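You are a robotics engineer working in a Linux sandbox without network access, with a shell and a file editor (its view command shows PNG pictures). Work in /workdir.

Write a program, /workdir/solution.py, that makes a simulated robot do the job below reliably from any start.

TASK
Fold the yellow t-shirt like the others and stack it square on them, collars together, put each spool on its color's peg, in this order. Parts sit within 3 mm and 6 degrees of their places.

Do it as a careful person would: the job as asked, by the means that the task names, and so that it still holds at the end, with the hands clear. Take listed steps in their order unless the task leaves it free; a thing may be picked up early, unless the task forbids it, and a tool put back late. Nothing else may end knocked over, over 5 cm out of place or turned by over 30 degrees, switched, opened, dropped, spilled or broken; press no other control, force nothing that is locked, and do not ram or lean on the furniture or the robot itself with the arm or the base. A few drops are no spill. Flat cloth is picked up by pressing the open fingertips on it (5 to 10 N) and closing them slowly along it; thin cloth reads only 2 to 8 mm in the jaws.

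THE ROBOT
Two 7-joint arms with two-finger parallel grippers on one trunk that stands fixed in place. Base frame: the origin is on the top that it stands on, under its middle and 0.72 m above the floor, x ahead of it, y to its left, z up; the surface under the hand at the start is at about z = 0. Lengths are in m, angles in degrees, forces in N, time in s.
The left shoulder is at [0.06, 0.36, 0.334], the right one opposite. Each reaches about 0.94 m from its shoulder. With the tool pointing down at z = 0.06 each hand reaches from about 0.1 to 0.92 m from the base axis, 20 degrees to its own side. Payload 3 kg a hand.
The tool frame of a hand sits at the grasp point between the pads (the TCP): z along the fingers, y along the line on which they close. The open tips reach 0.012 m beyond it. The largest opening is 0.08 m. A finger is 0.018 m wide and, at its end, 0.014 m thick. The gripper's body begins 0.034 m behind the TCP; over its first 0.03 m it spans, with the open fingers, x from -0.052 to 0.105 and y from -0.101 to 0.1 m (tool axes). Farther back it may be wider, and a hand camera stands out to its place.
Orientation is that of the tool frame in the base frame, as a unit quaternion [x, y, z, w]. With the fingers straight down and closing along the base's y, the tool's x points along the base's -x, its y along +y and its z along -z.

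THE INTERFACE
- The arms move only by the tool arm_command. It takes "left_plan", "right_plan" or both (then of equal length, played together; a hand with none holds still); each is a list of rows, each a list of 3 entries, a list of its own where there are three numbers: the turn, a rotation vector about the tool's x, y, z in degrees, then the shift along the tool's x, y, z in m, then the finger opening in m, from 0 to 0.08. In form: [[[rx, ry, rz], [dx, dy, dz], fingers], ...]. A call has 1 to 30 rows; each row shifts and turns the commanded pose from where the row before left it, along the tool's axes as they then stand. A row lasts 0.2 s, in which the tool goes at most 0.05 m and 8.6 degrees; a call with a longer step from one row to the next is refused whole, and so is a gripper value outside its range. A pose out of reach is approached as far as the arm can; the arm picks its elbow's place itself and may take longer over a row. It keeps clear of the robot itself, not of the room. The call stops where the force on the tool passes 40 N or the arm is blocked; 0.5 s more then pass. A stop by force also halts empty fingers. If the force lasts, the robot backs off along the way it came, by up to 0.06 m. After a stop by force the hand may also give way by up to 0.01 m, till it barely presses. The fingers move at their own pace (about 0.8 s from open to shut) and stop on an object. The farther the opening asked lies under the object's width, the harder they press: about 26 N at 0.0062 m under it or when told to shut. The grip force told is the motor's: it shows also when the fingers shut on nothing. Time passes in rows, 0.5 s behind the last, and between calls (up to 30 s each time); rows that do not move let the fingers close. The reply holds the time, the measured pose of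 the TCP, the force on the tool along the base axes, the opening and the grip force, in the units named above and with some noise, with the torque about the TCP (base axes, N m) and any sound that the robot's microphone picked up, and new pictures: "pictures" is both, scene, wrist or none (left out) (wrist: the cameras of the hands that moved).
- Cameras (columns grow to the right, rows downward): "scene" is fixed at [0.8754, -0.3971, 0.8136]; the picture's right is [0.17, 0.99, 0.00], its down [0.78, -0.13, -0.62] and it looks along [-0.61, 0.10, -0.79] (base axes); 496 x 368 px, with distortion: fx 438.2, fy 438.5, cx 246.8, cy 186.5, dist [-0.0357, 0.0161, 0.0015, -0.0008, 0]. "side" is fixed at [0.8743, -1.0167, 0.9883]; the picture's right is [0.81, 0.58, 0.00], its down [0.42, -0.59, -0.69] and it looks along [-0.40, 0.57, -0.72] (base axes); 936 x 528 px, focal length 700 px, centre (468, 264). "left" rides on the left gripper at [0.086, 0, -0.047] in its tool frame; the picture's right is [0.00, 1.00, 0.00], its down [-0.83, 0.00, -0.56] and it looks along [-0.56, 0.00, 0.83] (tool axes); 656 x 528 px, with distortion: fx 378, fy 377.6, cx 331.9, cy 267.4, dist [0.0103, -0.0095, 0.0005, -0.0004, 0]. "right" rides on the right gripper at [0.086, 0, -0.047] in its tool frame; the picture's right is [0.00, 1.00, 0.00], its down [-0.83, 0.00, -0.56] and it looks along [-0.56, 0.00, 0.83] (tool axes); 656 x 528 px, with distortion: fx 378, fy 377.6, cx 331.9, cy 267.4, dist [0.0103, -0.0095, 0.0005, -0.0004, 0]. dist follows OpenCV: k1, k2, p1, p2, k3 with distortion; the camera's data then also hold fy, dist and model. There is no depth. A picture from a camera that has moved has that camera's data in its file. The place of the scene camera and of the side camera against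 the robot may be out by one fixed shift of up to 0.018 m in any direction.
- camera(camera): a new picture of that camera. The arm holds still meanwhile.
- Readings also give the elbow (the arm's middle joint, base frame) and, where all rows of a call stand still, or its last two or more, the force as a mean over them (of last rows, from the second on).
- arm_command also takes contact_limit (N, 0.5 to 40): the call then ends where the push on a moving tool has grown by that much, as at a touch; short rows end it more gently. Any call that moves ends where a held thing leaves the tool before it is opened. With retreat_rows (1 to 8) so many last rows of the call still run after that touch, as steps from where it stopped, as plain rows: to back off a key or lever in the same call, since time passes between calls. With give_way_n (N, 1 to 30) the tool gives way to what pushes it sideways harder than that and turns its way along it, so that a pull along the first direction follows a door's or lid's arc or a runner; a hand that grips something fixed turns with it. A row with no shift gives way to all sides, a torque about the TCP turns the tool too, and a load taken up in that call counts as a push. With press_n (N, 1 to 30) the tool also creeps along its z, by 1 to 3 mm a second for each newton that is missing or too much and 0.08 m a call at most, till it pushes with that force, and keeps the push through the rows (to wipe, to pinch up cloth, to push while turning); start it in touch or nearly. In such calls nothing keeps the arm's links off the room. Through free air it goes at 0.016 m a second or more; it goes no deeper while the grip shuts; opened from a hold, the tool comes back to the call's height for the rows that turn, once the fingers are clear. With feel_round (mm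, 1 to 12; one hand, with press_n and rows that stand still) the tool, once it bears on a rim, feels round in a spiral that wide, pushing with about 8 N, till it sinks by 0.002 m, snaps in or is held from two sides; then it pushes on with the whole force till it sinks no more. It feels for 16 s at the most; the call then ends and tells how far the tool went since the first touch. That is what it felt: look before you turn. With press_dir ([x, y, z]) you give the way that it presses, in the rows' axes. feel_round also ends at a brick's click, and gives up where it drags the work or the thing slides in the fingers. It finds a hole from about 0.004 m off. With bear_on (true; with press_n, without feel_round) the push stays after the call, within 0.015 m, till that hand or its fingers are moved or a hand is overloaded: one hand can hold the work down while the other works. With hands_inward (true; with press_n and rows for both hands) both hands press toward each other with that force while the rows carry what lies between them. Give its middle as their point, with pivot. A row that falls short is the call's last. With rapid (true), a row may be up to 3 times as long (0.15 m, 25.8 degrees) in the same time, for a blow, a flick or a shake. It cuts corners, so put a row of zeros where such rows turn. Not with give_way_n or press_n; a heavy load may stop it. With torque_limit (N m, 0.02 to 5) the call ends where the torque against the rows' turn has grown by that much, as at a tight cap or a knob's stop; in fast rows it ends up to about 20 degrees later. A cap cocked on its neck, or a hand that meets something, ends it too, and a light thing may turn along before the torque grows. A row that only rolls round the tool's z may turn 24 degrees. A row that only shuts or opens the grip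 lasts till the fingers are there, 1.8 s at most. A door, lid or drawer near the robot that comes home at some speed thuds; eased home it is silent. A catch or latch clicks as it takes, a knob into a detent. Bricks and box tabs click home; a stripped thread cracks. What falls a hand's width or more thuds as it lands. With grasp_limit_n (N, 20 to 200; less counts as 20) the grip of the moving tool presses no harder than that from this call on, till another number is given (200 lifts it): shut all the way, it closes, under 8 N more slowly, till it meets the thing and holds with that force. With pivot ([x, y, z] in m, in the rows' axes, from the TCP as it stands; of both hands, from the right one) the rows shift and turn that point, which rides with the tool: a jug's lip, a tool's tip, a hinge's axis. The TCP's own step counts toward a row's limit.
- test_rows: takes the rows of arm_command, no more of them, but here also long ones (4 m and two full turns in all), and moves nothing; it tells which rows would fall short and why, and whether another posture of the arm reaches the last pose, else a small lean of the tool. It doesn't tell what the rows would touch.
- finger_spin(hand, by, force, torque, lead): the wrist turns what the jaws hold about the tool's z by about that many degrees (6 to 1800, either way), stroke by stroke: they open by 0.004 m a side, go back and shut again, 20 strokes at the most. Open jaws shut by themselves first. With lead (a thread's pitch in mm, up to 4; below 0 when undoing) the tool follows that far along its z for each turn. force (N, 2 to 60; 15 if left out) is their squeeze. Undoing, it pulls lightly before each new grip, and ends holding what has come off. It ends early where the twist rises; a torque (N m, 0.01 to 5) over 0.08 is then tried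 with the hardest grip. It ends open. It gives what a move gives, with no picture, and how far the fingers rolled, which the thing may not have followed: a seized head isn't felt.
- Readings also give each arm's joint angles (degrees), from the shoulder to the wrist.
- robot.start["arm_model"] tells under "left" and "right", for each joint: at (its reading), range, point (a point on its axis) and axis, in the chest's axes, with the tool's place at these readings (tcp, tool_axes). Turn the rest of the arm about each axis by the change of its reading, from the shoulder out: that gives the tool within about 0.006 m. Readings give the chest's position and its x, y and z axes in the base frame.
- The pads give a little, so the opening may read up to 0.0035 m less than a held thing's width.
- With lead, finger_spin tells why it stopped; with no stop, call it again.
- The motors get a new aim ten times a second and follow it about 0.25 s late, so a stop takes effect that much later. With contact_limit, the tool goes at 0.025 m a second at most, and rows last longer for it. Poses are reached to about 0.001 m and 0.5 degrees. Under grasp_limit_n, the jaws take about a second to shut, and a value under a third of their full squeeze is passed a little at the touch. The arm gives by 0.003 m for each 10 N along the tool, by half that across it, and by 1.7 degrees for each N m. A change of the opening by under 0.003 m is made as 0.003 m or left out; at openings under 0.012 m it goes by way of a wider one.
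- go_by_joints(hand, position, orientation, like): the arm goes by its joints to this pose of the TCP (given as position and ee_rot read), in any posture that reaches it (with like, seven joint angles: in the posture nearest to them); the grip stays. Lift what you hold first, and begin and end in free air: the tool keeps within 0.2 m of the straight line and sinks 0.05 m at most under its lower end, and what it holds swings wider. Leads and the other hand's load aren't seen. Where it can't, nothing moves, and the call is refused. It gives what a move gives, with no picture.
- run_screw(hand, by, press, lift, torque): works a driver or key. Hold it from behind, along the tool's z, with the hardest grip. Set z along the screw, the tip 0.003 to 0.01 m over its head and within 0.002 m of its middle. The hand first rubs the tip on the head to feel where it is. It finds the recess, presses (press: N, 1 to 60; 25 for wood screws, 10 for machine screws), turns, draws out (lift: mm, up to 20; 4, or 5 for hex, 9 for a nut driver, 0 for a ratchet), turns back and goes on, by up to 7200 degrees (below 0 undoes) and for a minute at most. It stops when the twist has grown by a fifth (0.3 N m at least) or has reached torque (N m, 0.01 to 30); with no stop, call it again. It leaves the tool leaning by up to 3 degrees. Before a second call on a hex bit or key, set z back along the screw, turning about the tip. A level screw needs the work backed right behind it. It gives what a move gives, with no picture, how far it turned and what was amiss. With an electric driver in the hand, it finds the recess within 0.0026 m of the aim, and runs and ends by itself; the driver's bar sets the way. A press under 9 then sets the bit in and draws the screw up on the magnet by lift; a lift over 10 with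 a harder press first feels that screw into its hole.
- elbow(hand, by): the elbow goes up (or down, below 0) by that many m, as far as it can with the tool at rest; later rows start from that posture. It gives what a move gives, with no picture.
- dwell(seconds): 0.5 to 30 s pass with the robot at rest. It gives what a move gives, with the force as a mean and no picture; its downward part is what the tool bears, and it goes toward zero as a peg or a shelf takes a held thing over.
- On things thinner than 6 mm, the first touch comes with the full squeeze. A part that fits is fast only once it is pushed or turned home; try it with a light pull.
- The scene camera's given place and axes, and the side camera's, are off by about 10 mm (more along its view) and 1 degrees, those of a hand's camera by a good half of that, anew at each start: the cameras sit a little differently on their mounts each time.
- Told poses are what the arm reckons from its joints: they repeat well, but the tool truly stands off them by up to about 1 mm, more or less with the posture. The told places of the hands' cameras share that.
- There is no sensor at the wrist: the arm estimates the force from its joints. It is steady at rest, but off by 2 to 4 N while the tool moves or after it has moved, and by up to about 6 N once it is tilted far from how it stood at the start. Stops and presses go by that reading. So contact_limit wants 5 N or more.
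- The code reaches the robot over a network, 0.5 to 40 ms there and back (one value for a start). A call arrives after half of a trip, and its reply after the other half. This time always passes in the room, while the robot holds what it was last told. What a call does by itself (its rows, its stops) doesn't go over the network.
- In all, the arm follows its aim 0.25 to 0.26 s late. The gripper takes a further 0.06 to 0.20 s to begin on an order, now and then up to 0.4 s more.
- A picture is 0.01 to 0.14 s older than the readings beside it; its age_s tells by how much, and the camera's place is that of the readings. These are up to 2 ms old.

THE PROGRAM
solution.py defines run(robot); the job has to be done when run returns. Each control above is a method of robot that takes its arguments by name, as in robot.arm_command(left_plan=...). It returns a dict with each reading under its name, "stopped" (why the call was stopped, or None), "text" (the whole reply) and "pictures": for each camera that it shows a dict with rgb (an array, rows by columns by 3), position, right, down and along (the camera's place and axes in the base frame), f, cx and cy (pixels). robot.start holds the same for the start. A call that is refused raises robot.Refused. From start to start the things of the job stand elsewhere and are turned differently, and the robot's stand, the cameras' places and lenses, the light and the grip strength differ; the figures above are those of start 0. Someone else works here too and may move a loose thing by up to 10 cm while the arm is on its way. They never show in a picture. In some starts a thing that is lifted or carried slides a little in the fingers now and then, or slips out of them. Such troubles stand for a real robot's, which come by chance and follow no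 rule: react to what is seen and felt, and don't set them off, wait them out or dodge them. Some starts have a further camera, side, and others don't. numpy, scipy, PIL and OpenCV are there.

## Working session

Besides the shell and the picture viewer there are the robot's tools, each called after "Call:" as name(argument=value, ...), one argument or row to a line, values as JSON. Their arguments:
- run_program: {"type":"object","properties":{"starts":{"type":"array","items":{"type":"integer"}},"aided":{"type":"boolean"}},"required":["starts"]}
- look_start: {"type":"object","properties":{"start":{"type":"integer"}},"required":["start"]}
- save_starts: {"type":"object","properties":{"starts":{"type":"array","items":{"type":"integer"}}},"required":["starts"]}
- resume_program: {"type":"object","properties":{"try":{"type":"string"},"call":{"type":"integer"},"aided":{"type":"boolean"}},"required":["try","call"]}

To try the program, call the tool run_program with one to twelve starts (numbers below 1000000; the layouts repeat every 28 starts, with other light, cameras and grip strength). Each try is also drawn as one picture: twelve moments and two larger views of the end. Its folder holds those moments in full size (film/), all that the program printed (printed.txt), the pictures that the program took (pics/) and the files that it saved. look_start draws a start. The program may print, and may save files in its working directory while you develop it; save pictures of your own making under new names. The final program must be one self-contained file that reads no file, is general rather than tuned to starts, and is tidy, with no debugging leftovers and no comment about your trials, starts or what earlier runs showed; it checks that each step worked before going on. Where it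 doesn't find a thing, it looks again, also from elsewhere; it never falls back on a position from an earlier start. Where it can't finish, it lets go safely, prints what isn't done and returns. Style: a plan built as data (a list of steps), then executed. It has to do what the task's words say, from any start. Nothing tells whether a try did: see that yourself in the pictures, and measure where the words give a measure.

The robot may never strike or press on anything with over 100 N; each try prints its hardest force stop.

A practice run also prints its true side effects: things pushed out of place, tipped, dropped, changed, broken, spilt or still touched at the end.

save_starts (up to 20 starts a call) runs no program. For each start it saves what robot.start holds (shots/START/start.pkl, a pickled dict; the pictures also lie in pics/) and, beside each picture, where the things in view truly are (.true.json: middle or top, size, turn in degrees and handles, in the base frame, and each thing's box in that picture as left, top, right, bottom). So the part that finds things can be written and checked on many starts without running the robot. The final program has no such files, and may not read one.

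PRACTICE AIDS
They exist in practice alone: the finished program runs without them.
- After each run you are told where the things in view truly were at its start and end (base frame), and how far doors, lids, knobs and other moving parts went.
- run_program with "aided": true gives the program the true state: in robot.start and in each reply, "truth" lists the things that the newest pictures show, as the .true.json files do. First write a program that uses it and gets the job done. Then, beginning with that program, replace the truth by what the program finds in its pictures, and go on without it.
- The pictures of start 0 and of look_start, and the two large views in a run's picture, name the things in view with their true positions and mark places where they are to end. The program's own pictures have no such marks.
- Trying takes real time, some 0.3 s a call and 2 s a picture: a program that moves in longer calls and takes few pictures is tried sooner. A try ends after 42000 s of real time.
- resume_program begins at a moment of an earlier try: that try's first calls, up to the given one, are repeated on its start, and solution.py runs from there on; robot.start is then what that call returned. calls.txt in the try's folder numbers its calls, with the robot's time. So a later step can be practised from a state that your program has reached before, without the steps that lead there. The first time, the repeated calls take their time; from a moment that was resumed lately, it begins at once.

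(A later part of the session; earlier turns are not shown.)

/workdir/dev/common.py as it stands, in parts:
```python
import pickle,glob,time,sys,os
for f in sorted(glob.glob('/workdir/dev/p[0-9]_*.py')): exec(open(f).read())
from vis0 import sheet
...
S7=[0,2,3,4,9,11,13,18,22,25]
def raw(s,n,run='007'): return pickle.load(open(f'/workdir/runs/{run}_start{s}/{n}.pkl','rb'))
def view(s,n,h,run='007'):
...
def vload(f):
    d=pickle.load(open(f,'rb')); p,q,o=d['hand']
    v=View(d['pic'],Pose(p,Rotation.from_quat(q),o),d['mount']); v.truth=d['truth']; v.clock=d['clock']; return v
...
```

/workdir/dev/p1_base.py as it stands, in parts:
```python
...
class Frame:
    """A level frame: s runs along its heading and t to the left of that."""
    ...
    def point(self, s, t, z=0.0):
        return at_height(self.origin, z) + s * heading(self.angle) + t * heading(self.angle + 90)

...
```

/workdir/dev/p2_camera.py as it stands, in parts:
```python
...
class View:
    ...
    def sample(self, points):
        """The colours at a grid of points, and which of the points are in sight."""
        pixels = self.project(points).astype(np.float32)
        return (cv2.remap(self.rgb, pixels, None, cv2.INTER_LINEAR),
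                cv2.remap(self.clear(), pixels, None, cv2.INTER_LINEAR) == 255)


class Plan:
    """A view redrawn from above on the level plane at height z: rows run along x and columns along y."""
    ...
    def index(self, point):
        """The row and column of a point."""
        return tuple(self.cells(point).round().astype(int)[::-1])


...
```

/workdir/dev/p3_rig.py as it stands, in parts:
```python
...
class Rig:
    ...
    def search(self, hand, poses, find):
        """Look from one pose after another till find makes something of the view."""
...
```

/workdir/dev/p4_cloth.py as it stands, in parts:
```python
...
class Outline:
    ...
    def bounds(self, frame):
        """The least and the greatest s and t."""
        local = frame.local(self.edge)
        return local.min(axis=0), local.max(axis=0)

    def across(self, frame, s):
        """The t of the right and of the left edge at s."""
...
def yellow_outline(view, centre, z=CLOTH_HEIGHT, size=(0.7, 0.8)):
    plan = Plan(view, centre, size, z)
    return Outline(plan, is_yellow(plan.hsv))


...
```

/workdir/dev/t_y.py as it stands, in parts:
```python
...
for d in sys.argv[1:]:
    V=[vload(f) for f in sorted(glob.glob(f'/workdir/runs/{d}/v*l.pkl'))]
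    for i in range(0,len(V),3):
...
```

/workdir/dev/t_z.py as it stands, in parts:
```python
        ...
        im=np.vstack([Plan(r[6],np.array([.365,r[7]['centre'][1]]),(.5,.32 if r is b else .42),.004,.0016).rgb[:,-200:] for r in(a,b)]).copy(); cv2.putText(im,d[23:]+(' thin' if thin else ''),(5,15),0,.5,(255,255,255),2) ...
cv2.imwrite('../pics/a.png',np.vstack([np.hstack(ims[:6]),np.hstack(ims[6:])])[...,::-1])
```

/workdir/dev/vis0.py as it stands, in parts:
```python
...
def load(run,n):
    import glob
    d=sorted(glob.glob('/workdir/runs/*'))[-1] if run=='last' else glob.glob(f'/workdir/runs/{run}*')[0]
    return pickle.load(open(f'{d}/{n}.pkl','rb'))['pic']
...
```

Call:
run_program(
  starts=[32,33,37,39,41,42,44,46,48,49,51,52],
  aided=false,
)

```text
start 32: the program ran to its end; ended at 420 s after 265 calls; force stops 0; side effects: none; picture: runs/021_start32/film.png
truly, at the start (base frame, m): yellow t-shirt middle [0.356, -0.055, 0.002], its own corners (two of the hem, then the upper outer ends) [[0.587, 0.112, 0.002], [0.588, -0.221, 0.002], [0.241, -0.307, 0.003], [0.241, 0.197, 0.003]], the middle of its top edge [0.153, -0.055, 0.002], 100% lying open; red darning spool middle [0.297, -0.572, 0.022], turned -10.0 degrees; green darning spool middle [0.414, -0.278, 0.022], turned -115.0 degrees; white darning spool middle [0.458, -0.509, 0.022], turned -118.0 degrees; blue darning spool middle [0.414, -0.39, 0.022], turned -59.0 degrees; orange darning spool middle [0.388, -0.496, 0.022], turned -176.0 degrees; purple darning spool middle [0.583, -0.278, 0.022], turned -47.0 degrees; spool peg board middle [0.28, -0.44, 0.029], turned 90.0 degrees
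truly, at the end (base frame, m): yellow t-shirt middle [0.427, 0.358, 0.052], its own corners (two of the hem, then the upper outer ends) [[0.388, 0.252, 0.051], [0.332, 0.324, 0.052], [0.381, 0.308, 0.047], [0.375, 0.345, 0.065]], the middle of its top edge [0.338, 0.296, 0.043], 31% lying open; red darning spool middle [0.245, -0.494, 0.044], turned -39.0 degrees; green darning spool middle [0.249, -0.441, 0.044], turned -126.0 degrees; white darning spool middle [0.252, -0.387, 0.044], turned -121.0 degrees; blue darning spool middle [0.311, -0.499, 0.044], turned -90.0 degrees; orange darning spool middle [0.314, -0.444, 0.044], turned 152.0 degrees; purple darning spool middle [0.317, -0.39, 0.044], turned -48.0 degrees; folded blue t-shirt middle [0.406, 0.348, 0.031], turned 121.0 degrees; folded green t-shirt middle [0.403, 0.36, 0.01], turned 118.0 degrees; spool peg board middle [0.282, -0.442, 0.029], turned 87.0 degrees
have the shirt square on the pile, attempt 1: the folded shirt is not square on the pile
put the green spool on its peg, attempt 1: the spool no longer stands where it did
Not done: have the shirt square on the pile

start 33: the program ran to its end; ended at 332 s after 246 calls; force stops 0; side effects: none; picture: runs/021_start33/film.png
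truly, at the start (base frame, m): yellow t-shirt middle [0.356, -0.055, 0.002], its own corners (two of the hem, then the upper outer ends) [[0.587, 0.112, 0.002], [0.588, -0.221, 0.002], [0.241, -0.307, 0.003], [0.241, 0.197, 0.003]], the middle of its top edge [0.153, -0.055, 0.002], 100% lying open; red darning spool middle [0.582, -0.36, 0.022], turned -160.0 degrees; green darning spool middle [0.494, -0.487, 0.022], turned -3.0 degrees; white darning spool middle [0.466, -0.373, 0.022], turned -101.0 degrees; blue darning spool middle [0.398, -0.324, 0.022], turned 62.0 degrees; orange darning spool middle [0.425, -0.447, 0.022], turned -74.0 degrees; purple darning spool middle [0.559, -0.502, 0.022], turned -155.0 degrees; spool peg board middle [0.28, -0.44, 0.029], turned 90.0 degrees; folded blue t-shirt middle [0.467, 0.276, 0.031], turned 90.0 degrees
truly, at the end (base frame, m): yellow t-shirt middle [0.499, 0.278, 0.054], its own corners (two of the hem, then the upper outer ends) [[0.399, 0.237, 0.051], [0.393, 0.292, 0.05], [0.462, 0.258, 0.05], [0.459, 0.333, 0.059]], the middle of its top edge [0.388, 0.273, 0.049], 27% lying open; red darning spool middle [0.249, -0.492, 0.044], turned 171.0 degrees; green darning spool middle [0.249, -0.439, 0.044], turned -3.0 degrees; white darning spool middle [0.248, -0.386, 0.044], turned -101.0 degrees; blue darning spool middle [0.314, -0.493, 0.044], turned 32.0 degrees; orange darning spool middle [0.314, -0.439, 0.044], turned -105.0 degrees; purple darning spool middle [0.315, -0.385, 0.044], turned -155.0 degrees; folded blue t-shirt middle [0.467, 0.276, 0.031], turned 90.0 degrees; folded green t-shirt middle [0.468, 0.285, 0.01], turned 87.0 degrees; spool peg board middle [0.281, -0.439, 0.029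], turned 90.0 degrees
put the orange spool on its peg, attempt 1: the spool no longer stands where it did

start 37: the program ran to its end; ended at 449 s after 304 calls; force stops 2, the hardest at 173 N; side effects: none; picture: runs/021_start37/film.png
truly, at the start (base frame, m): yellow t-shirt middle [0.356, -0.055, 0.002], its own corners (two of the hem, then the upper outer ends) [[0.587, 0.112, 0.002], [0.588, -0.221, 0.002], [0.241, -0.307, 0.003], [0.241, 0.197, 0.003]], the middle of its top edge [0.153, -0.055, 0.002], 100% lying open; red darning spool middle [0.532, -0.457, 0.022], turned 122.0 degrees; green darning spool middle [0.439, -0.272, 0.022], turned 99.0 degrees; white darning spool middle [0.406, -0.59, 0.022], turned 104.0 degrees; blue darning spool middle [0.431, -0.38, 0.022], turned 109.0 degrees; orange darning spool middle [0.428, -0.437, 0.022], turned 84.0 degrees; purple darning spool middle [0.552, -0.337, 0.022], turned -178.0 degrees; spool peg board middle [0.28, -0.44, 0.029], turned 90.0 degrees
truly, at the end (base frame, m): yellow t-shirt middle [0.382, 0.343, 0.054], its own corners (two of the hem, then the upper outer ends) [[0.285, 0.296, 0.052], [0.268, 0.338, 0.048], [0.345, 0.318, 0.05], [0.337, 0.391, 0.055]], the middle of its top edge [0.278, 0.307, 0.052], 26% lying open; red darning spool middle [0.249, -0.489, 0.044], turned 118.0 degrees; green darning spool middle [0.25, -0.436, 0.044], turned 78.0 degrees; white darning spool middle [0.251, -0.382, 0.044], turned 95.0 degrees; blue darning spool middle [0.314, -0.491, 0.044], turned 128.0 degrees; orange darning spool middle [0.316, -0.437, 0.044], turned 65.0 degrees; purple darning spool middle [0.318, -0.384, 0.044], turned 161.0 degrees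; folded blue t-shirt middle [0.364, 0.338, 0.031], turned 103.0 degrees; folded green t-shirt middle [0.362, 0.34, 0.01], turned 100.0 degrees; spool peg board middle [0.283, -0.437, 0.029], turned 88.0 degrees
put the white spool on its peg, attempt 1: stopped in row 9 (right hand): the held thing left the tool; the commanded pose is now the measured one
put the white spool on its peg, attempt 2: stopped in row 2 (right hand): the force on the tool passed its limit at 173 N (the readings are from after the stop); the commanded pose is now the measured one

start 39: the program ran to its end; ended at 345 s after 231 calls; force stops 0; side effects: none; picture: runs/021_start39/film.png
truly, at the start (base frame, m): yellow t-shirt middle [0.356, -0.055, 0.002], its own corners (two of the hem, then the upper outer ends) [[0.587, 0.112, 0.002], [0.588, -0.221, 0.002], [0.241, -0.307, 0.003], [0.241, 0.197, 0.003]], the middle of its top edge [0.153, -0.055, 0.002], 100% lying open; red darning spool middle [0.533, -0.512, 0.022], turned 157.0 degrees; green darning spool middle [0.453, -0.437, 0.022], turned -174.0 degrees; white darning spool middle [0.396, -0.436, 0.022], turned -58.0 degrees; blue darning spool middle [0.542, -0.345, 0.022], turned -69.0 degrees; orange darning spool middle [0.506, -0.435, 0.022], turned 170.0 degrees; purple darning spool middle [0.348, -0.568, 0.022], turned 56.0 degrees; spool peg board middle [0.28, -0.44, 0.029], turned 90.0 degrees
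truly, at the end (base frame, m): yellow t-shirt middle [0.349, 0.346, 0.054], its own corners (two of the hem, then the upper outer ends) [[0.247, 0.321, 0.048], [0.265, 0.424, 0.059], [0.291, 0.326, 0.05], [0.293, 0.378, 0.058]], the middle of its top edge [0.243, 0.359, 0.045], 28% lying open; red darning spool middle [0.248, -0.488, 0.044], turned 126.0 degrees; green darning spool middle [0.249, -0.435, 0.044], turned 166.0 degrees; white darning spool middle [0.25, -0.381, 0.044], turned -37.0 degrees; blue darning spool middle [0.313, -0.489, 0.044], turned -95.0 degrees; orange darning spool middle [0.315, -0.436, 0.044], turned 140.0 degrees; purple darning spool middle [0.315, -0.382, 0.044], turned 56.0 degrees; folded blue t-shirt middle [0.338, 0.342, 0.031], turned 85.0 degrees; folded green t-shirt middle [0.34, 0.355, 0.01], turned 82.0 degrees; spool peg board middle [0.282, -0.435, 0.029], turned 89.0 degrees
have the shirt square on the pile, attempt 1: the folded shirt is not square on the pile
Not done: have the shirt square on the pile

start 41: the program ran to its end; ended at 327 s after 228 calls; force stops 0; side effects: none; picture: runs/021_start41/film.png
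truly, at the start (base frame, m): yellow t-shirt middle [0.356, -0.155, 0.002], its own corners (two of the hem, then the upper outer ends) [[0.587, 0.012, 0.002], [0.588, -0.321, 0.002], [0.241, -0.407, 0.003], [0.241, 0.097, 0.003]], the middle of its top edge [0.153, -0.155, 0.002], 100% lying open; red darning spool middle [0.498, -0.409, 0.022], turned 47.0 degrees; green darning spool middle [0.382, -0.528, 0.022], turned 101.0 degrees; white darning spool middle [0.49, -0.603, 0.022], turned -109.0 degrees; blue darning spool middle [0.436, -0.626, 0.022], turned 173.0 degrees; orange darning spool middle [0.563, -0.408, 0.022], turned -101.0 degrees; purple darning spool middle [0.361, -0.408, 0.022], turned 109.0 degrees; spool peg board middle [0.28, -0.54, 0.029], turned 90.0 degrees; folded blue t-shirt middle [0.334, 0.218, 0.031], turned 88.0 degrees; folded green t-shirt middle [0.336, 0.229, 0.01], turned 85.0 degrees
truly, at the end (base frame, m): yellow t-shirt middle [0.346, 0.214, 0.054], its own corners (two of the hem, then the upper outer ends) [[0.234, 0.169, 0.049], [0.245, 0.272, 0.05], [0.302, 0.199, 0.054], [0.299, 0.265, 0.054]], the middle of its top edge [0.241, 0.204, 0.049], 26% lying open; red darning spool middle [0.249, -0.595, 0.044], turned 36.0 degrees; green darning spool middle [0.249, -0.54, 0.044], turned 71.0 degrees; white darning spool middle [0.251, -0.486, 0.044], turned -109.0 degrees; blue darning spool middle [0.314, -0.597, 0.044], turned 146.0 degrees; orange darning spool middle [0.315, -0.542, 0.044], turned -124.0 degrees; purple darning spool middle [0.316, -0.488, 0.044], turned 110.0 degrees; spool peg board middle [0.282, -0.541, 0.029], turned 89.0 degrees; folded blue t-shirt middle [0.334, 0.218, 0.031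], turned 88.0 degrees; folded green t-shirt middle [0.336, 0.229, 0.01], turned 85.0 degrees

start 42: the program ran to its end; ended at 465 s after 311 calls; force stops 0; side effects: none; picture: runs/021_start42/film.png
truly, at the start (base frame, m): yellow t-shirt middle [0.356, -0.055, 0.002], its own corners (two of the hem, then the upper outer ends) [[0.587, 0.112, 0.002], [0.587, -0.221, 0.002], [0.241, -0.307, 0.003], [0.241, 0.197, 0.003]], the middle of its top edge [0.153, -0.055, 0.002], 100% lying open; red darning spool middle [0.388, -0.525, 0.022], turned 164.0 degrees; green darning spool middle [0.45, -0.41, 0.022], turned 172.0 degrees; white darning spool middle [0.488, -0.315, 0.022], turned 30.0 degrees; blue darning spool middle [0.408, -0.295, 0.022], turned 128.0 degrees; orange darning spool middle [0.545, -0.293, 0.022], turned -7.0 degrees; purple darning spool middle [0.518, -0.427, 0.022], turned -46.0 degrees; spool peg board middle [0.28, -0.44, 0.029], turned 90.0 degrees
truly, at the end (base frame, m): yellow t-shirt middle [0.449, 0.356, 0.052], its own corners (two of the hem, then the upper outer ends) [[0.343, 0.306, 0.047], [0.359, 0.462, 0.021], [0.404, 0.33, 0.048], [0.411, 0.383, 0.066]], the middle of its top edge [0.338, 0.357, 0.043], 28% lying open; red darning spool middle [0.247, -0.49, 0.044], turned -127.0 degrees; green darning spool middle [0.249, -0.436, 0.044], turned -169.0 degrees; white darning spool middle [0.249, -0.381, 0.044], turned 1.0 degrees; blue darning spool middle [0.313, -0.491, 0.044], turned 128.0 degrees; orange darning spool middle [0.315, -0.438, 0.044], turned -27.0 degrees; purple darning spool middle [0.316, -0.384, 0.044], turned -66.0 degrees; folded blue t-shirt middle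 [0.415, 0.347, 0.031], turned 90.0 degrees; folded green t-shirt middle [0.416, 0.356, 0.01], turned 88.0 degrees; spool peg board middle [0.281, -0.436, 0.029], turned 88.0 degrees
have the shirt square on the pile, attempt 1: the folded shirt is not square on the pile
put the red spool on its peg, attempt 1: stopped in row 4 (right hand): the held thing left the tool; the commanded pose is now the measured one
put the white spool on its peg, attempt 1: the spool no longer stands where it did
Not done: have the shirt square on the pile

start 44: the program ran to its end; ended at 351 s after 226 calls; force stops 0; side effects: none; picture: runs/021_start44/film.png
truly, at the start (base frame, m): yellow t-shirt middle [0.356, -0.055, 0.002], its own corners (two of the hem, then the upper outer ends) [[0.587, 0.112, 0.002], [0.587, -0.221, 0.002], [0.241, -0.307, 0.003], [0.241, 0.197, 0.003]], the middle of its top edge [0.153, -0.055, 0.002], 100% lying open; red darning spool middle [0.469, -0.331, 0.022], turned -94.0 degrees; green darning spool middle [0.398, -0.512, 0.022], turned 52.0 degrees; white darning spool middle [0.575, -0.495, 0.022], turned -94.0 degrees; blue darning spool middle [0.448, -0.443, 0.022], turned -60.0 degrees; orange darning spool middle [0.414, -0.341, 0.022], turned 89.0 degrees; purple darning spool middle [0.432, -0.58, 0.022], turned 1.0 degrees; spool peg board middle [0.28, -0.44, 0.029], turned 90.0 degrees; folded blue t-shirt middle [0.421, 0.309, 0.031], turned 101.0 degrees; folded green t-shirt middle [0.419, 0.311, 0.01], turned 99.0 degrees
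truly, at the end (base frame, m): yellow t-shirt middle [0.438, 0.312, 0.054], its own corners (two of the hem, then the upper outer ends) [[0.341, 0.256, 0.047], [0.334, 0.321, 0.056], [0.398, 0.282, 0.051], [0.379, 0.354, 0.057]], the middle of its top edge [0.337, 0.278, 0.051], 26% lying open; red darning spool middle [0.249, -0.492, 0.044], turned -122.0 degrees; green darning spool middle [0.248, -0.439, 0.044], turned 25.0 degrees; white darning spool middle [0.245, -0.385, 0.044], turned -92.0 degrees; blue darning spool middle [0.316, -0.49, 0.044], turned -91.0 degrees; orange darning spool middle [0.313, -0.436, 0.044], turned 92.0 degrees; purple darning spool middle [0.311, -0.382, 0.044], turned -21.0 degrees; folded blue t-shirt middle [0.421, 0.309, 0.031], turned 101.0 degrees; folded green t-shirt middle [0.419, 0.311, 0.01], turned 99.0 degrees; spool peg board middle [0.281, -0.437, 0.029], turned 92.0 degrees

start 46: the program ran to its end; ended at 333 s after 231 calls; force stops 0; side effects: none; picture: runs/021_start46/film.png
truly, at the start (base frame, m): yellow t-shirt middle [0.356, -0.155, 0.002], its own corners (two of the hem, then the upper outer ends) [[0.587, 0.012, 0.002], [0.588, -0.321, 0.002], [0.241, -0.407, 0.003], [0.241, 0.097, 0.003]], the middle of its top edge [0.153, -0.155, 0.002], 100% lying open; red darning spool middle [0.542, -0.532, 0.022], turned -177.0 degrees; green darning spool middle [0.523, -0.593, 0.022], turned -128.0 degrees; white darning spool middle [0.417, -0.57, 0.022], turned 19.0 degrees; blue darning spool middle [0.548, -0.38, 0.022], turned 132.0 degrees; orange darning spool middle [0.381, -0.348, 0.022], turned -30.0 degrees; purple darning spool middle [0.366, -0.682, 0.022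], turned 154.0 degrees; spool peg board middle [0.28, -0.54, 0.029], turned 90.0 degrees
truly, at the end (base frame, m): yellow t-shirt middle [0.442, 0.246, 0.052], its own corners (two of the hem, then the upper outer ends) [[0.349, 0.24, 0.059], [0.377, 0.318, 0.058], [0.373, 0.254, 0.049], [0.42, 0.291, 0.057]], the middle of its top edge [0.339, 0.274, 0.045], 27% lying open; red darning spool middle [0.248, -0.598, 0.044], turned 152.0 degrees; green darning spool middle [0.247, -0.545, 0.044], turned -155.0 degrees; white darning spool middle [0.244, -0.491, 0.044], turned 22.0 degrees; blue darning spool middle [0.314, -0.596, 0.044], turned 103.0 degrees; orange darning spool middle [0.311, -0.543, 0.044], turned -60.0 degrees; purple darning spool middle [0.309, -0.489, 0.044], turned 156.0 degrees; folded blue t-shirt middle [0.394, 0.262, 0.031], turned 66.0 degrees; folded green t-shirt middle [0.401, 0.262, 0.01], turned 64.0 degrees; spool peg board middle [0.279, -0.544, 0.029], turned 92.0 degrees
have the shirt square on the pile, attempt 1: the folded shirt is not square on the pile
Not done: have the shirt square on the pile

start 48: the program ran to its end; ended at 307 s after 225 calls; force stops 0; side effects: none; picture: runs/021_start48/film.png
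truly, at the start (base frame, m): yellow t-shirt middle [0.356, -0.055, 0.002], its own corners (two of the hem, then the upper outer ends) [[0.587, 0.112, 0.002], [0.588, -0.221, 0.002], [0.241, -0.307, 0.003], [0.241, 0.197, 0.003]], the middle of its top edge [0.153, -0.055, 0.002], 100% lying open; red darning spool middle [0.497, -0.516, 0.022], turned 97.0 degrees; green darning spool middle [0.399, -0.413, 0.022], turned 151.0 degrees; white darning spool middle [0.353, -0.587, 0.022], turned 138.0 degrees; blue darning spool middle [0.43, -0.282, 0.022], turned 91.0 degrees; orange darning spool middle [0.513, -0.406, 0.022], turned 125.0 degrees; purple darning spool middle [0.505, -0.249, 0.022], turned 173.0 degrees; spool peg board middle [0.28, -0.44, 0.029], turned 90.0 degrees
truly, at the end (base frame, m): yellow t-shirt middle [0.413, 0.327, 0.054], its own corners (two of the hem, then the upper outer ends) [[0.325, 0.262, 0.051], [0.299, 0.365, 0.058], [0.359, 0.302, 0.047], [0.359, 0.354, 0.062]], the middle of its top edge [0.314, 0.28, 0.05], 28% lying open; red darning spool middle [0.248, -0.495, 0.044], turned 96.0 degrees; green darning spool middle [0.247, -0.442, 0.044], turned 130.0 degrees; white darning spool middle [0.248, -0.388, 0.044], turned 118.0 degrees; blue darning spool middle [0.314, -0.496, 0.044], turned 90.0 degrees; orange darning spool middle [0.314, -0.442, 0.044], turned 105.0 degrees; purple darning spool middle [0.314, -0.387, 0.044], turned 154.0 degrees; folded blue t-shirt middle [0.385, 0.323, 0.031], turned 103.0 degrees; folded green t-shirt middle [0.382, 0.325, 0.01], turned 101.0 degrees; spool peg board middle [0.281, -0.441, 0.029], turned 90.0 degrees

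start 49: the program ran to its end; ended at 337 s after 238 calls; force stops 0; side effects: none; picture: runs/021_start49/film.png
truly, at the start (base frame, m): yellow t-shirt middle [0.356, -0.155, 0.002], its own corners (two of the hem, then the upper outer ends) [[0.587, 0.012, 0.002], [0.588, -0.321, 0.002], [0.241, -0.407, 0.003], [0.241, 0.097, 0.003]], the middle of its top edge [0.153, -0.155, 0.002], 100% lying open; red darning spool middle [0.491, -0.538, 0.022], turned 16.0 degrees; green darning spool middle [0.571, -0.479, 0.022], turned 65.0 degrees; white darning spool middle [0.365, -0.387, 0.022], turned 168.0 degrees; blue darning spool middle [0.538, -0.406, 0.022], turned -150.0 degrees; orange darning spool middle [0.398, -0.457, 0.022], turned 125.0 degrees; purple darning spool middle [0.557, -0.571, 0.022], turned 60.0 degrees; spool peg board middle [0.28, -0.54, 0.029], turned 90.0 degrees
truly, at the end (base frame, m): yellow t-shirt middle [0.363, 0.259, 0.054], its own corners (two of the hem, then the upper outer ends) [[0.295, 0.171, 0.046], [0.24, 0.251, 0.047], [0.341, 0.208, 0.058], [0.323, 0.312, 0.056]], the middle of its top edge [0.259, 0.214, 0.045], 27% lying open; red darning spool middle [0.249, -0.592, 0.044], turned -44.0 degrees; green darning spool middle [0.25, -0.538, 0.044], turned 34.0 degrees; white darning spool middle [0.25, -0.485, 0.044], turned 171.0 degrees; blue darning spool middle [0.315, -0.593, 0.044], turned -180.0 degrees; orange darning spool middle [0.315, -0.539, 0.044], turned 94.0 degrees; purple darning spool middle [0.316, -0.484, 0.044], turned 59.0 degrees; folded blue t-shirt middle [0.334, 0.243, 0.031], turned 113.0 degrees; spool peg board middle [0.283, -0.539, 0.029], turned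 90.0 degrees; folded green t-shirt middle [0.332, 0.251, 0.01], turned 111.0 degrees
have the shirt square on the pile, attempt 1: the folded shirt is not square on the pile
Not done: have the shirt square on the pile

start 51: the program ran to its end; ended at 425 s after 299 calls; force stops 0; side effects: none; picture: runs/021_start51/film.png
truly, at the start (base frame, m): yellow t-shirt middle [0.356, -0.155, 0.002], its own corners (two of the hem, then the upper outer ends) [[0.587, 0.012, 0.002], [0.588, -0.321, 0.002], [0.241, -0.407, 0.003], [0.241, 0.097, 0.003]], the middle of its top edge [0.153, -0.155, 0.002], 100% lying open; red darning spool middle [0.467, -0.562, 0.022], turned -104.0 degrees; green darning spool middle [0.466, -0.465, 0.022], turned 56.0 degrees; white darning spool middle [0.395, -0.568, 0.022], turned -106.0 degrees; blue darning spool middle [0.554, -0.483, 0.022], turned -81.0 degrees; orange darning spool middle [0.375, -0.38, 0.022], turned 87.0 degrees; purple darning spool middle [0.407, -0.451, 0.022], turned 65.0 degrees; spool peg board middle [0.28, -0.54, 0.029], turned 90.0 degrees
truly, at the end (base frame, m): yellow t-shirt middle [0.369, 0.235, 0.053], its own corners (two of the hem, then the upper outer ends) [[0.256, 0.208, 0.047], [0.281, 0.305, 0.049], [0.314, 0.208, 0.051], [0.33, 0.299, 0.056]], the middle of its top edge [0.262, 0.252, 0.046], 28% lying open; red darning spool middle [0.248, -0.593, 0.044], turned -134.0 degrees; green darning spool middle [0.248, -0.54, 0.044], turned 59.0 degrees; white darning spool middle [0.247, -0.486, 0.044], turned -137.0 degrees; blue darning spool middle [0.314, -0.593, 0.044], turned -111.0 degrees; orange darning spool middle [0.313, -0.539, 0.044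], turned 57.0 degrees; purple darning spool middle [0.313, -0.485, 0.044], turned 64.0 degrees; folded blue t-shirt middle [0.357, 0.238, 0.031], turned 77.0 degrees; spool peg board middle [0.28, -0.54, 0.029], turned 90.0 degrees; folded green t-shirt middle [0.36, 0.248, 0.01], turned 74.0 degrees
put the white spool on its peg, attempt 1: stopped in row 3 (right hand): the held thing left the tool; the commanded pose is now the measured one
put the green spool on its peg, attempt 1: the spool no longer stands where it did

start 52: the program ran to its end; ended at 328 s after 227 calls; force stops 1, the hardest at 57 N; side effects: none; picture: runs/021_start52/film.png
truly, at the start (base frame, m): yellow t-shirt middle [0.356, -0.055, 0.002], its own corners (two of the hem, then the upper outer ends) [[0.587, 0.112, 0.002], [0.588, -0.221, 0.002], [0.241, -0.307, 0.003], [0.241, 0.197, 0.003]], the middle of its top edge [0.153, -0.055, 0.002], 100% lying open; red darning spool middle [0.515, -0.274, 0.022], turned 69.0 degrees; green darning spool middle [0.489, -0.389, 0.022], turned -97.0 degrees; white darning spool middle [0.374, -0.401, 0.022], turned 85.0 degrees; blue darning spool middle [0.414, -0.272, 0.022], turned 166.0 degrees; orange darning spool middle [0.444, -0.532, 0.022], turned -178.0 degrees; purple darning spool middle [0.564, -0.366, 0.022], turned -145.0 degrees; spool peg board middle [0.28, -0.44, 0.029], turned 90.0 degrees
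truly, at the end (base frame, m): yellow t-shirt middle [0.464, 0.34, 0.053], its own corners (two of the hem, then the upper outer ends) [[0.36, 0.328, 0.05], [0.382, 0.398, 0.057], [0.401, 0.334, 0.049], [0.408, 0.376, 0.06]], the middle of its top edge [0.359, 0.356, 0.047], 29% lying open; red darning spool middle [0.247, -0.496, 0.044], turned 38.0 degrees; green darning spool middle [0.247, -0.442, 0.044], turned -95.0 degrees; white darning spool middle [0.246, -0.388, 0.044], turned 66.0 degrees; blue darning spool middle [0.313, -0.495, 0.044], turned 165.0 degrees; orange darning spool middle [0.312, -0.442, 0.044], turned 161.0 degrees; purple darning spool middle [0.312, -0.388, 0.044], turned -167.0 degrees; folded blue t-shirt middle [0.444, 0.344, 0.031], turned 78.0 degrees; folded green t-shirt middle [0.448, 0.356, 0.01], turned 76.0 degrees; spool peg board middle [0.28, -0.441, 0.029], turned 91.0 degrees
```

```bash
cd /workdir/dev; cat > t_pk2.py <<'E'
# t_pk2.py RUN [starts]: strip before, packet after (unaided runs; pile from the layout's saved truth)
from common import *
import re
sys.path.insert(0,'/workdir')
import json
def pile_of(s):
    for f in glob.glob(f'/workdir/shots/{s%28}/pics/*.true.json')+glob.glob(f'/workdir/shots/{s%28}/*.true.json'):
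        J=json.load(open(f)); J=J if isinstance(J,list) else J.get('things',J.get('truth'))
        for t in J:
            if 'blue t-shirt' in t['name']: return Frame(np.array(t['centre']),t['yaw']-90)
run=sys.argv[1]; S=list(map(int,sys.argv[2:])) or sorted(int(d.split('start')[1]) for d in glob.glob(f'/workdir/runs/{run}_start*')); ims=[]
for s in S:
    d=f'/workdir/runs/{run}_start{s}'; V=[vload(f) for f in sorted(glob.glob(d+'/v*l.pkl'))]
    f=pile_of(s); k=max(i for i,v in enumerate(V) if v.position[2]>.48); st=V[k]; v=V[k+1]
    ss,tt=np.mgrid[-150:160:1,-140:140:1]*.001
    im=v.sample(f.point(ss[...,None],tt[...,None],0.058))[0].copy()
    P=lambda s_,t_:(int((t_+.14)/.001),int((s_+.15)/.001))
    cv2.rectangle(im,P(-.1145,-.0945),P(.1145,.0945),(255,0,0),1); cv2.putText(im,str(s),(5,20),0,.7,(255,255,255),2)
    o=yellow_outline(v,f.origin,.058,(.5,.5)); lo,hi=o.bounds(f)
    c=yellow_outline(st,np.array([.365,-.05,0])).centre
    sp=Plan(st,[.365,c[1]],(.496,.224),.004,.0016).rgb
    ims.append(np.hstack([sp,im]))
    L=open(d+'/log.txt').read(); st_log=L[L.index('#STEP lay'):L.index('#STEP have')] if '#STEP have' in L else ''
    gaps=re.findall(r'gap=(0\.00\d+)',st_log)
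    print(s,'s %.3f %.3f t %.3f %.3f'%(lo[0]+.1145,hi[0]-.1145,lo[1]+.0945,hi[1]-.0945),'w',[round(float(np.ptp(o.across(f,x))),3) for x in(-.06,0,.08)],[g[4:] for g in gaps])
while len(ims)%4: ims.append(0*ims[0])
cv2.imwrite('../pics/a.png',np.vstack([np.hstack(ims[i:i+4]) for i in range(0,len(ims),4)])[...,::-1])
E
python t_pk2.py 021
```

```text
Traceback (most recent call last):
  File "/workdir/dev/t_pk2.py", line 16, in <module>
    im=v.sample(f.point(ss[...,None],tt[...,None],0.058))[0].copy()
                ^^^^^^^
AttributeError: 'NoneType' object has no attribute 'point'
```

View /workdir/pics/a.png

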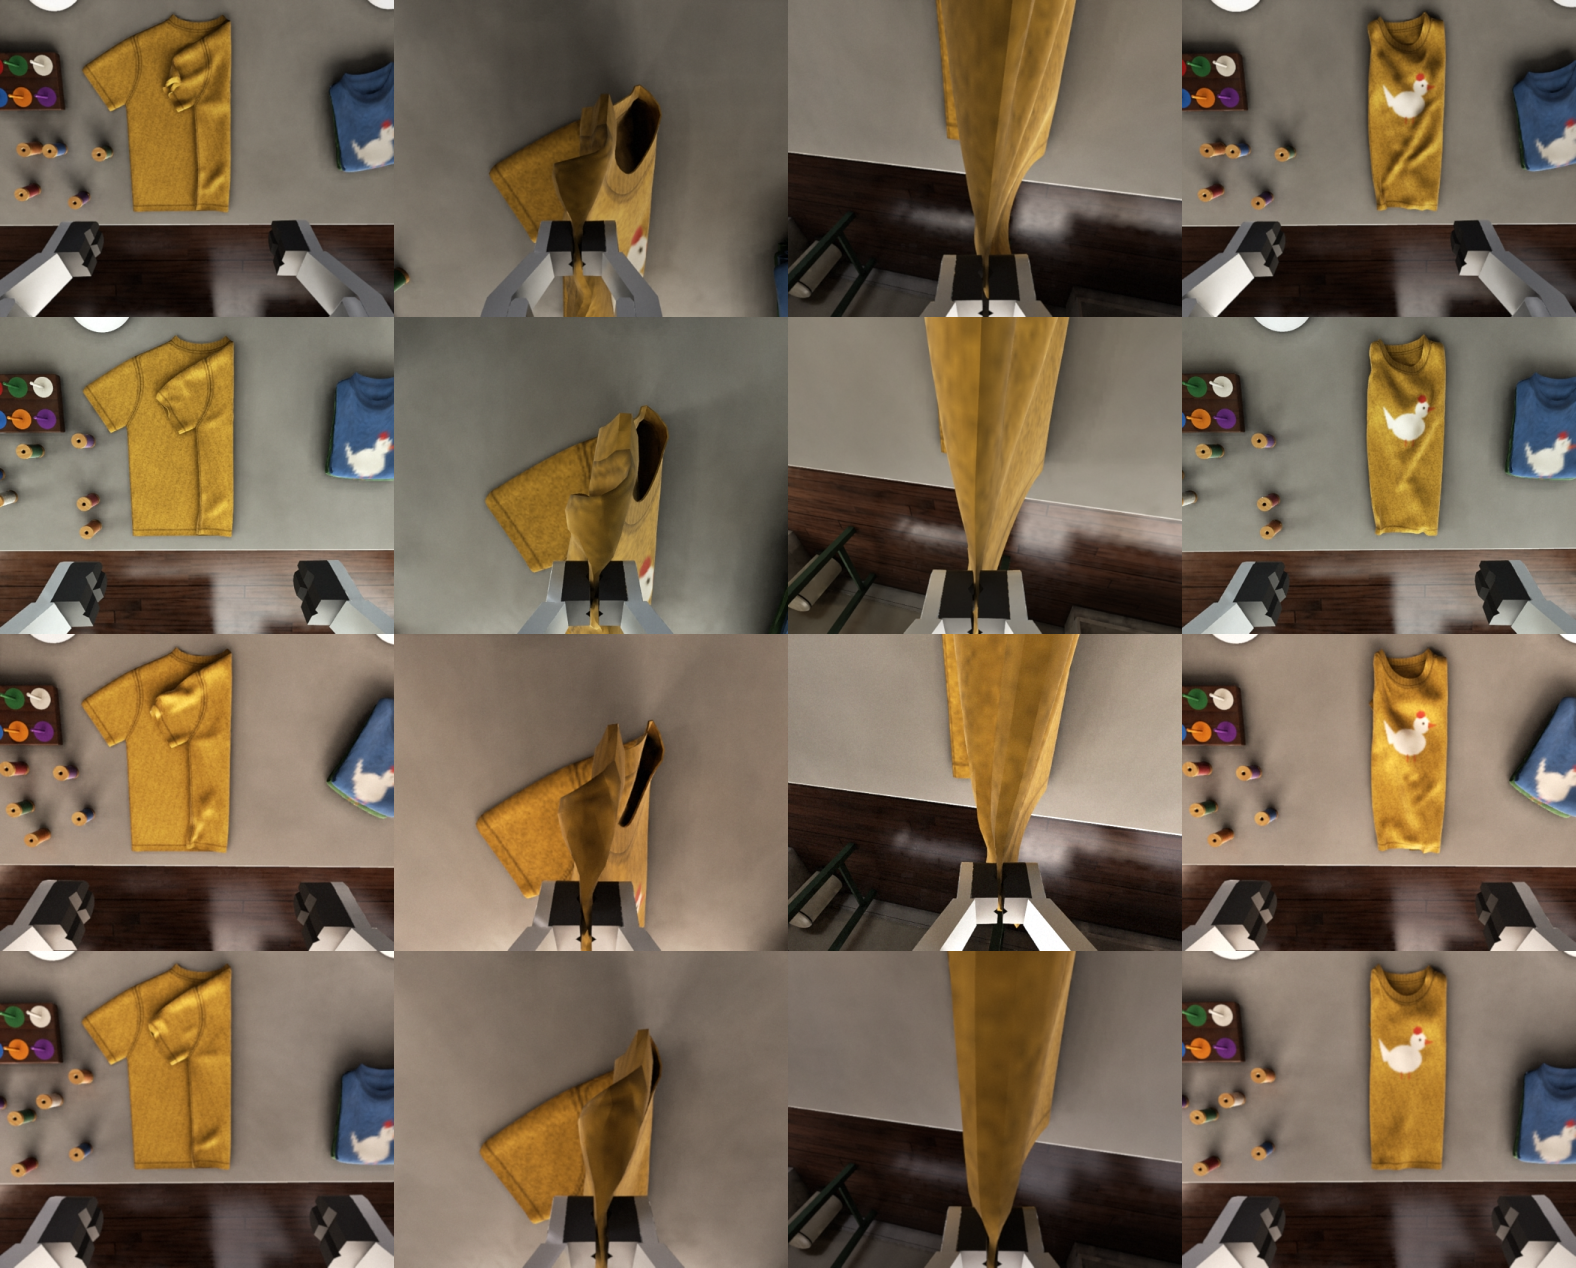

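```bash
cd /workdir/dev; cat > piles.py <<'E'
PILES={32:(.406,.348,121),33:(.467,.276,90),37:(.364,.338,103),39:(.338,.342,85),41:(.334,.218,88),42:(.415,.347,90),44:(.421,.309,101),46:(.394,.262,66),48:(.385,.323,103),49:(.334,.243,113),51:(.357,.238,77),52:(.444,.344,78)}
E
python - <<'E'
s=open('t_pk2.py').read()
i=s.index('def pile_of'); j=s.index('run=sys')
s=s[:i]+'''from piles import PILES
def pile_of(s,L):
    if s in PILES: x,y,a=PILES[s]; return Frame(np.array([x,y,0]),a-90)
    m=re.search(r'#PILE.*?array\\(\\[([^\\]]*)\\]\\), angle=(?:np.float64\\()?([-\\d.]+)',L); return Frame(np.array(eval(m.group(1))),float(m.group(2)))
'''+s[j:]
s=s.replace("f=pile_of(s);","f=pile_of(s,open(d+'/log.txt').read());")
open('t_pk2.py','w').write(s)
E
python t_pk2.py 021 && grep -h -m1 "#PILE" ../runs/021_start*/log.txt | sed 's/np.float64//g' | cut -c25-200
```

```text
32 s 0.014 0.021 t -0.017 0.010 w [0.21, 0.204, 0.184] ['54', '54', '62', '66', '62', '66', '61', '62', '51', '62', '51', '53']
33 s 0.021 0.015 t 0.003 0.002 w [0.187, 0.183, 0.168] ['76', '73', '76', '71', '73', '71', '73', '71', '71', '71']
37 s 0.011 0.009 t 0.005 -0.005 w [0.178, 0.173, 0.161] ['96', '70', '70', '70', '70', '67', '67', '67', '67', '64', '67']
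39 s 0.005 0.001 t -0.003 0.020 w [0.209, 0.195, 0.171] ['63', '65', '61', '65', '52', '61', '52', '61', '52', '61']
41 s 0.008 0.002 t -0.012 -0.006 w [0.192, 0.183, 0.162] ['56', '62', '56', '62', '54', '61', '54', '59', '53', '58']
42 s 0.022 0.023 t 0.008 0.019 w [0.184, 0.201, 0.182] ['55', '56', '74', '71', '55', '71', '53', '71', '53', '71', '55']
44 s 0.008 0.009 t -0.004 -0.008 w [0.185, 0.175, 0.166] ['59', '62', '59', '62', '56', '62', '56', '62', '56', '59']
46 s 0.045 0.026 t -0.003 0.014 w [0.136, 0.206, 0.185] ['63', '70', '63', '70', '59', '67', '59', '67', '59', '67']
48 s 0.022 0.020 t -0.015 0.001 w [0.202, 0.194, 0.171] ['63', '71', '63', '71', '63', '69', '63', '69', '63', '69']
49 s 0.018 0.019 t -0.007 0.003 w [0.169, 0.189, 0.156] ['69', '65', '68', '65', '67', '63', '64', '51', '62', '46']
51 s 0.008 0.005 t -0.011 0.003 w [0.202, 0.188, 0.163] ['66', '66', '66', '66', '66', '63', '63', '63', '63', '63']
52 s 0.015 0.012 t -0.013 0.015 w [0.216, 0.204, 0.175] ['74', '67', '70', '67', '70', '64', '70', '64', '70', '64']
rigin=array([0.4064599, 0.3485656, 0.       ]), angle=(31.0)), length=(0.21664291744249214), width=(0.17902300713939462), height=(0.038))
rigin=array([0.46699825, 0.27609414, 0.        ]), angle=(1.0)), length=(0.21743816482274358), width=(0.17912980909092963), height=(0.034))
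rigin=array([0.36539781, 0.33811747, 0.        ]), angle=(13.5)), length=(0.21832399965781174), width=(0.18035532600128198), height=(0.036000000000000004))
rigin=array([0.33956629, 0.341138  , 0.        ]), angle=(-4.5)), length=(0.21972341526346867), width=(0.18048813922715384), height=(0.036000000000000004))
rigin=array([0.33458664, 0.21781772, 0.        ]), angle=(-1.0)), length=(0.21933820630266393), width=(0.17924691540775936), height=(0.034))
rigin=array([0.4156785 , 0.34708915, 0.        ]), angle=(1.0)), length=(0.22145500800980644), width=(0.18290231858787045), height=(0.03))
rigin=array([0.42225639, 0.30869298, 0.        ]), angle=(12.0)), length=(0.21746024768262587), width=(0.17895365267278085), height=(0.036000000000000004))
rigin=array([0.40101681, 0.25912515, 0.        ]), angle=(-21.0)), length=(0.22641723579560974), width=(0.18650161157012485), height=(0.022))
rigin=array([0.38613144, 0.32190947, 0.        ]), angle=(14.0)), length=(0.22218989688557128), width=(0.18315179480219565), height=(0.032))
rigin=array([0.33526587, 0.24228456, 0.        ]), angle=(24.5)), length=(0.21978843583120594), width=(0.18164847682166785), height=(0.032))
rigin=array([0.35743354, 0.23561433, 0.        ]), angle=(-11.5)), length=(0.21926993596571837), width=(0.1807254081616969), height=(0.036000000000000004))
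rigin=array([0.44549487, 0.34466914, 0.        ]), angle=(-10.5)), length=(0.21977446999795264), width=(0.18118546974876765), height=(0.032))
```

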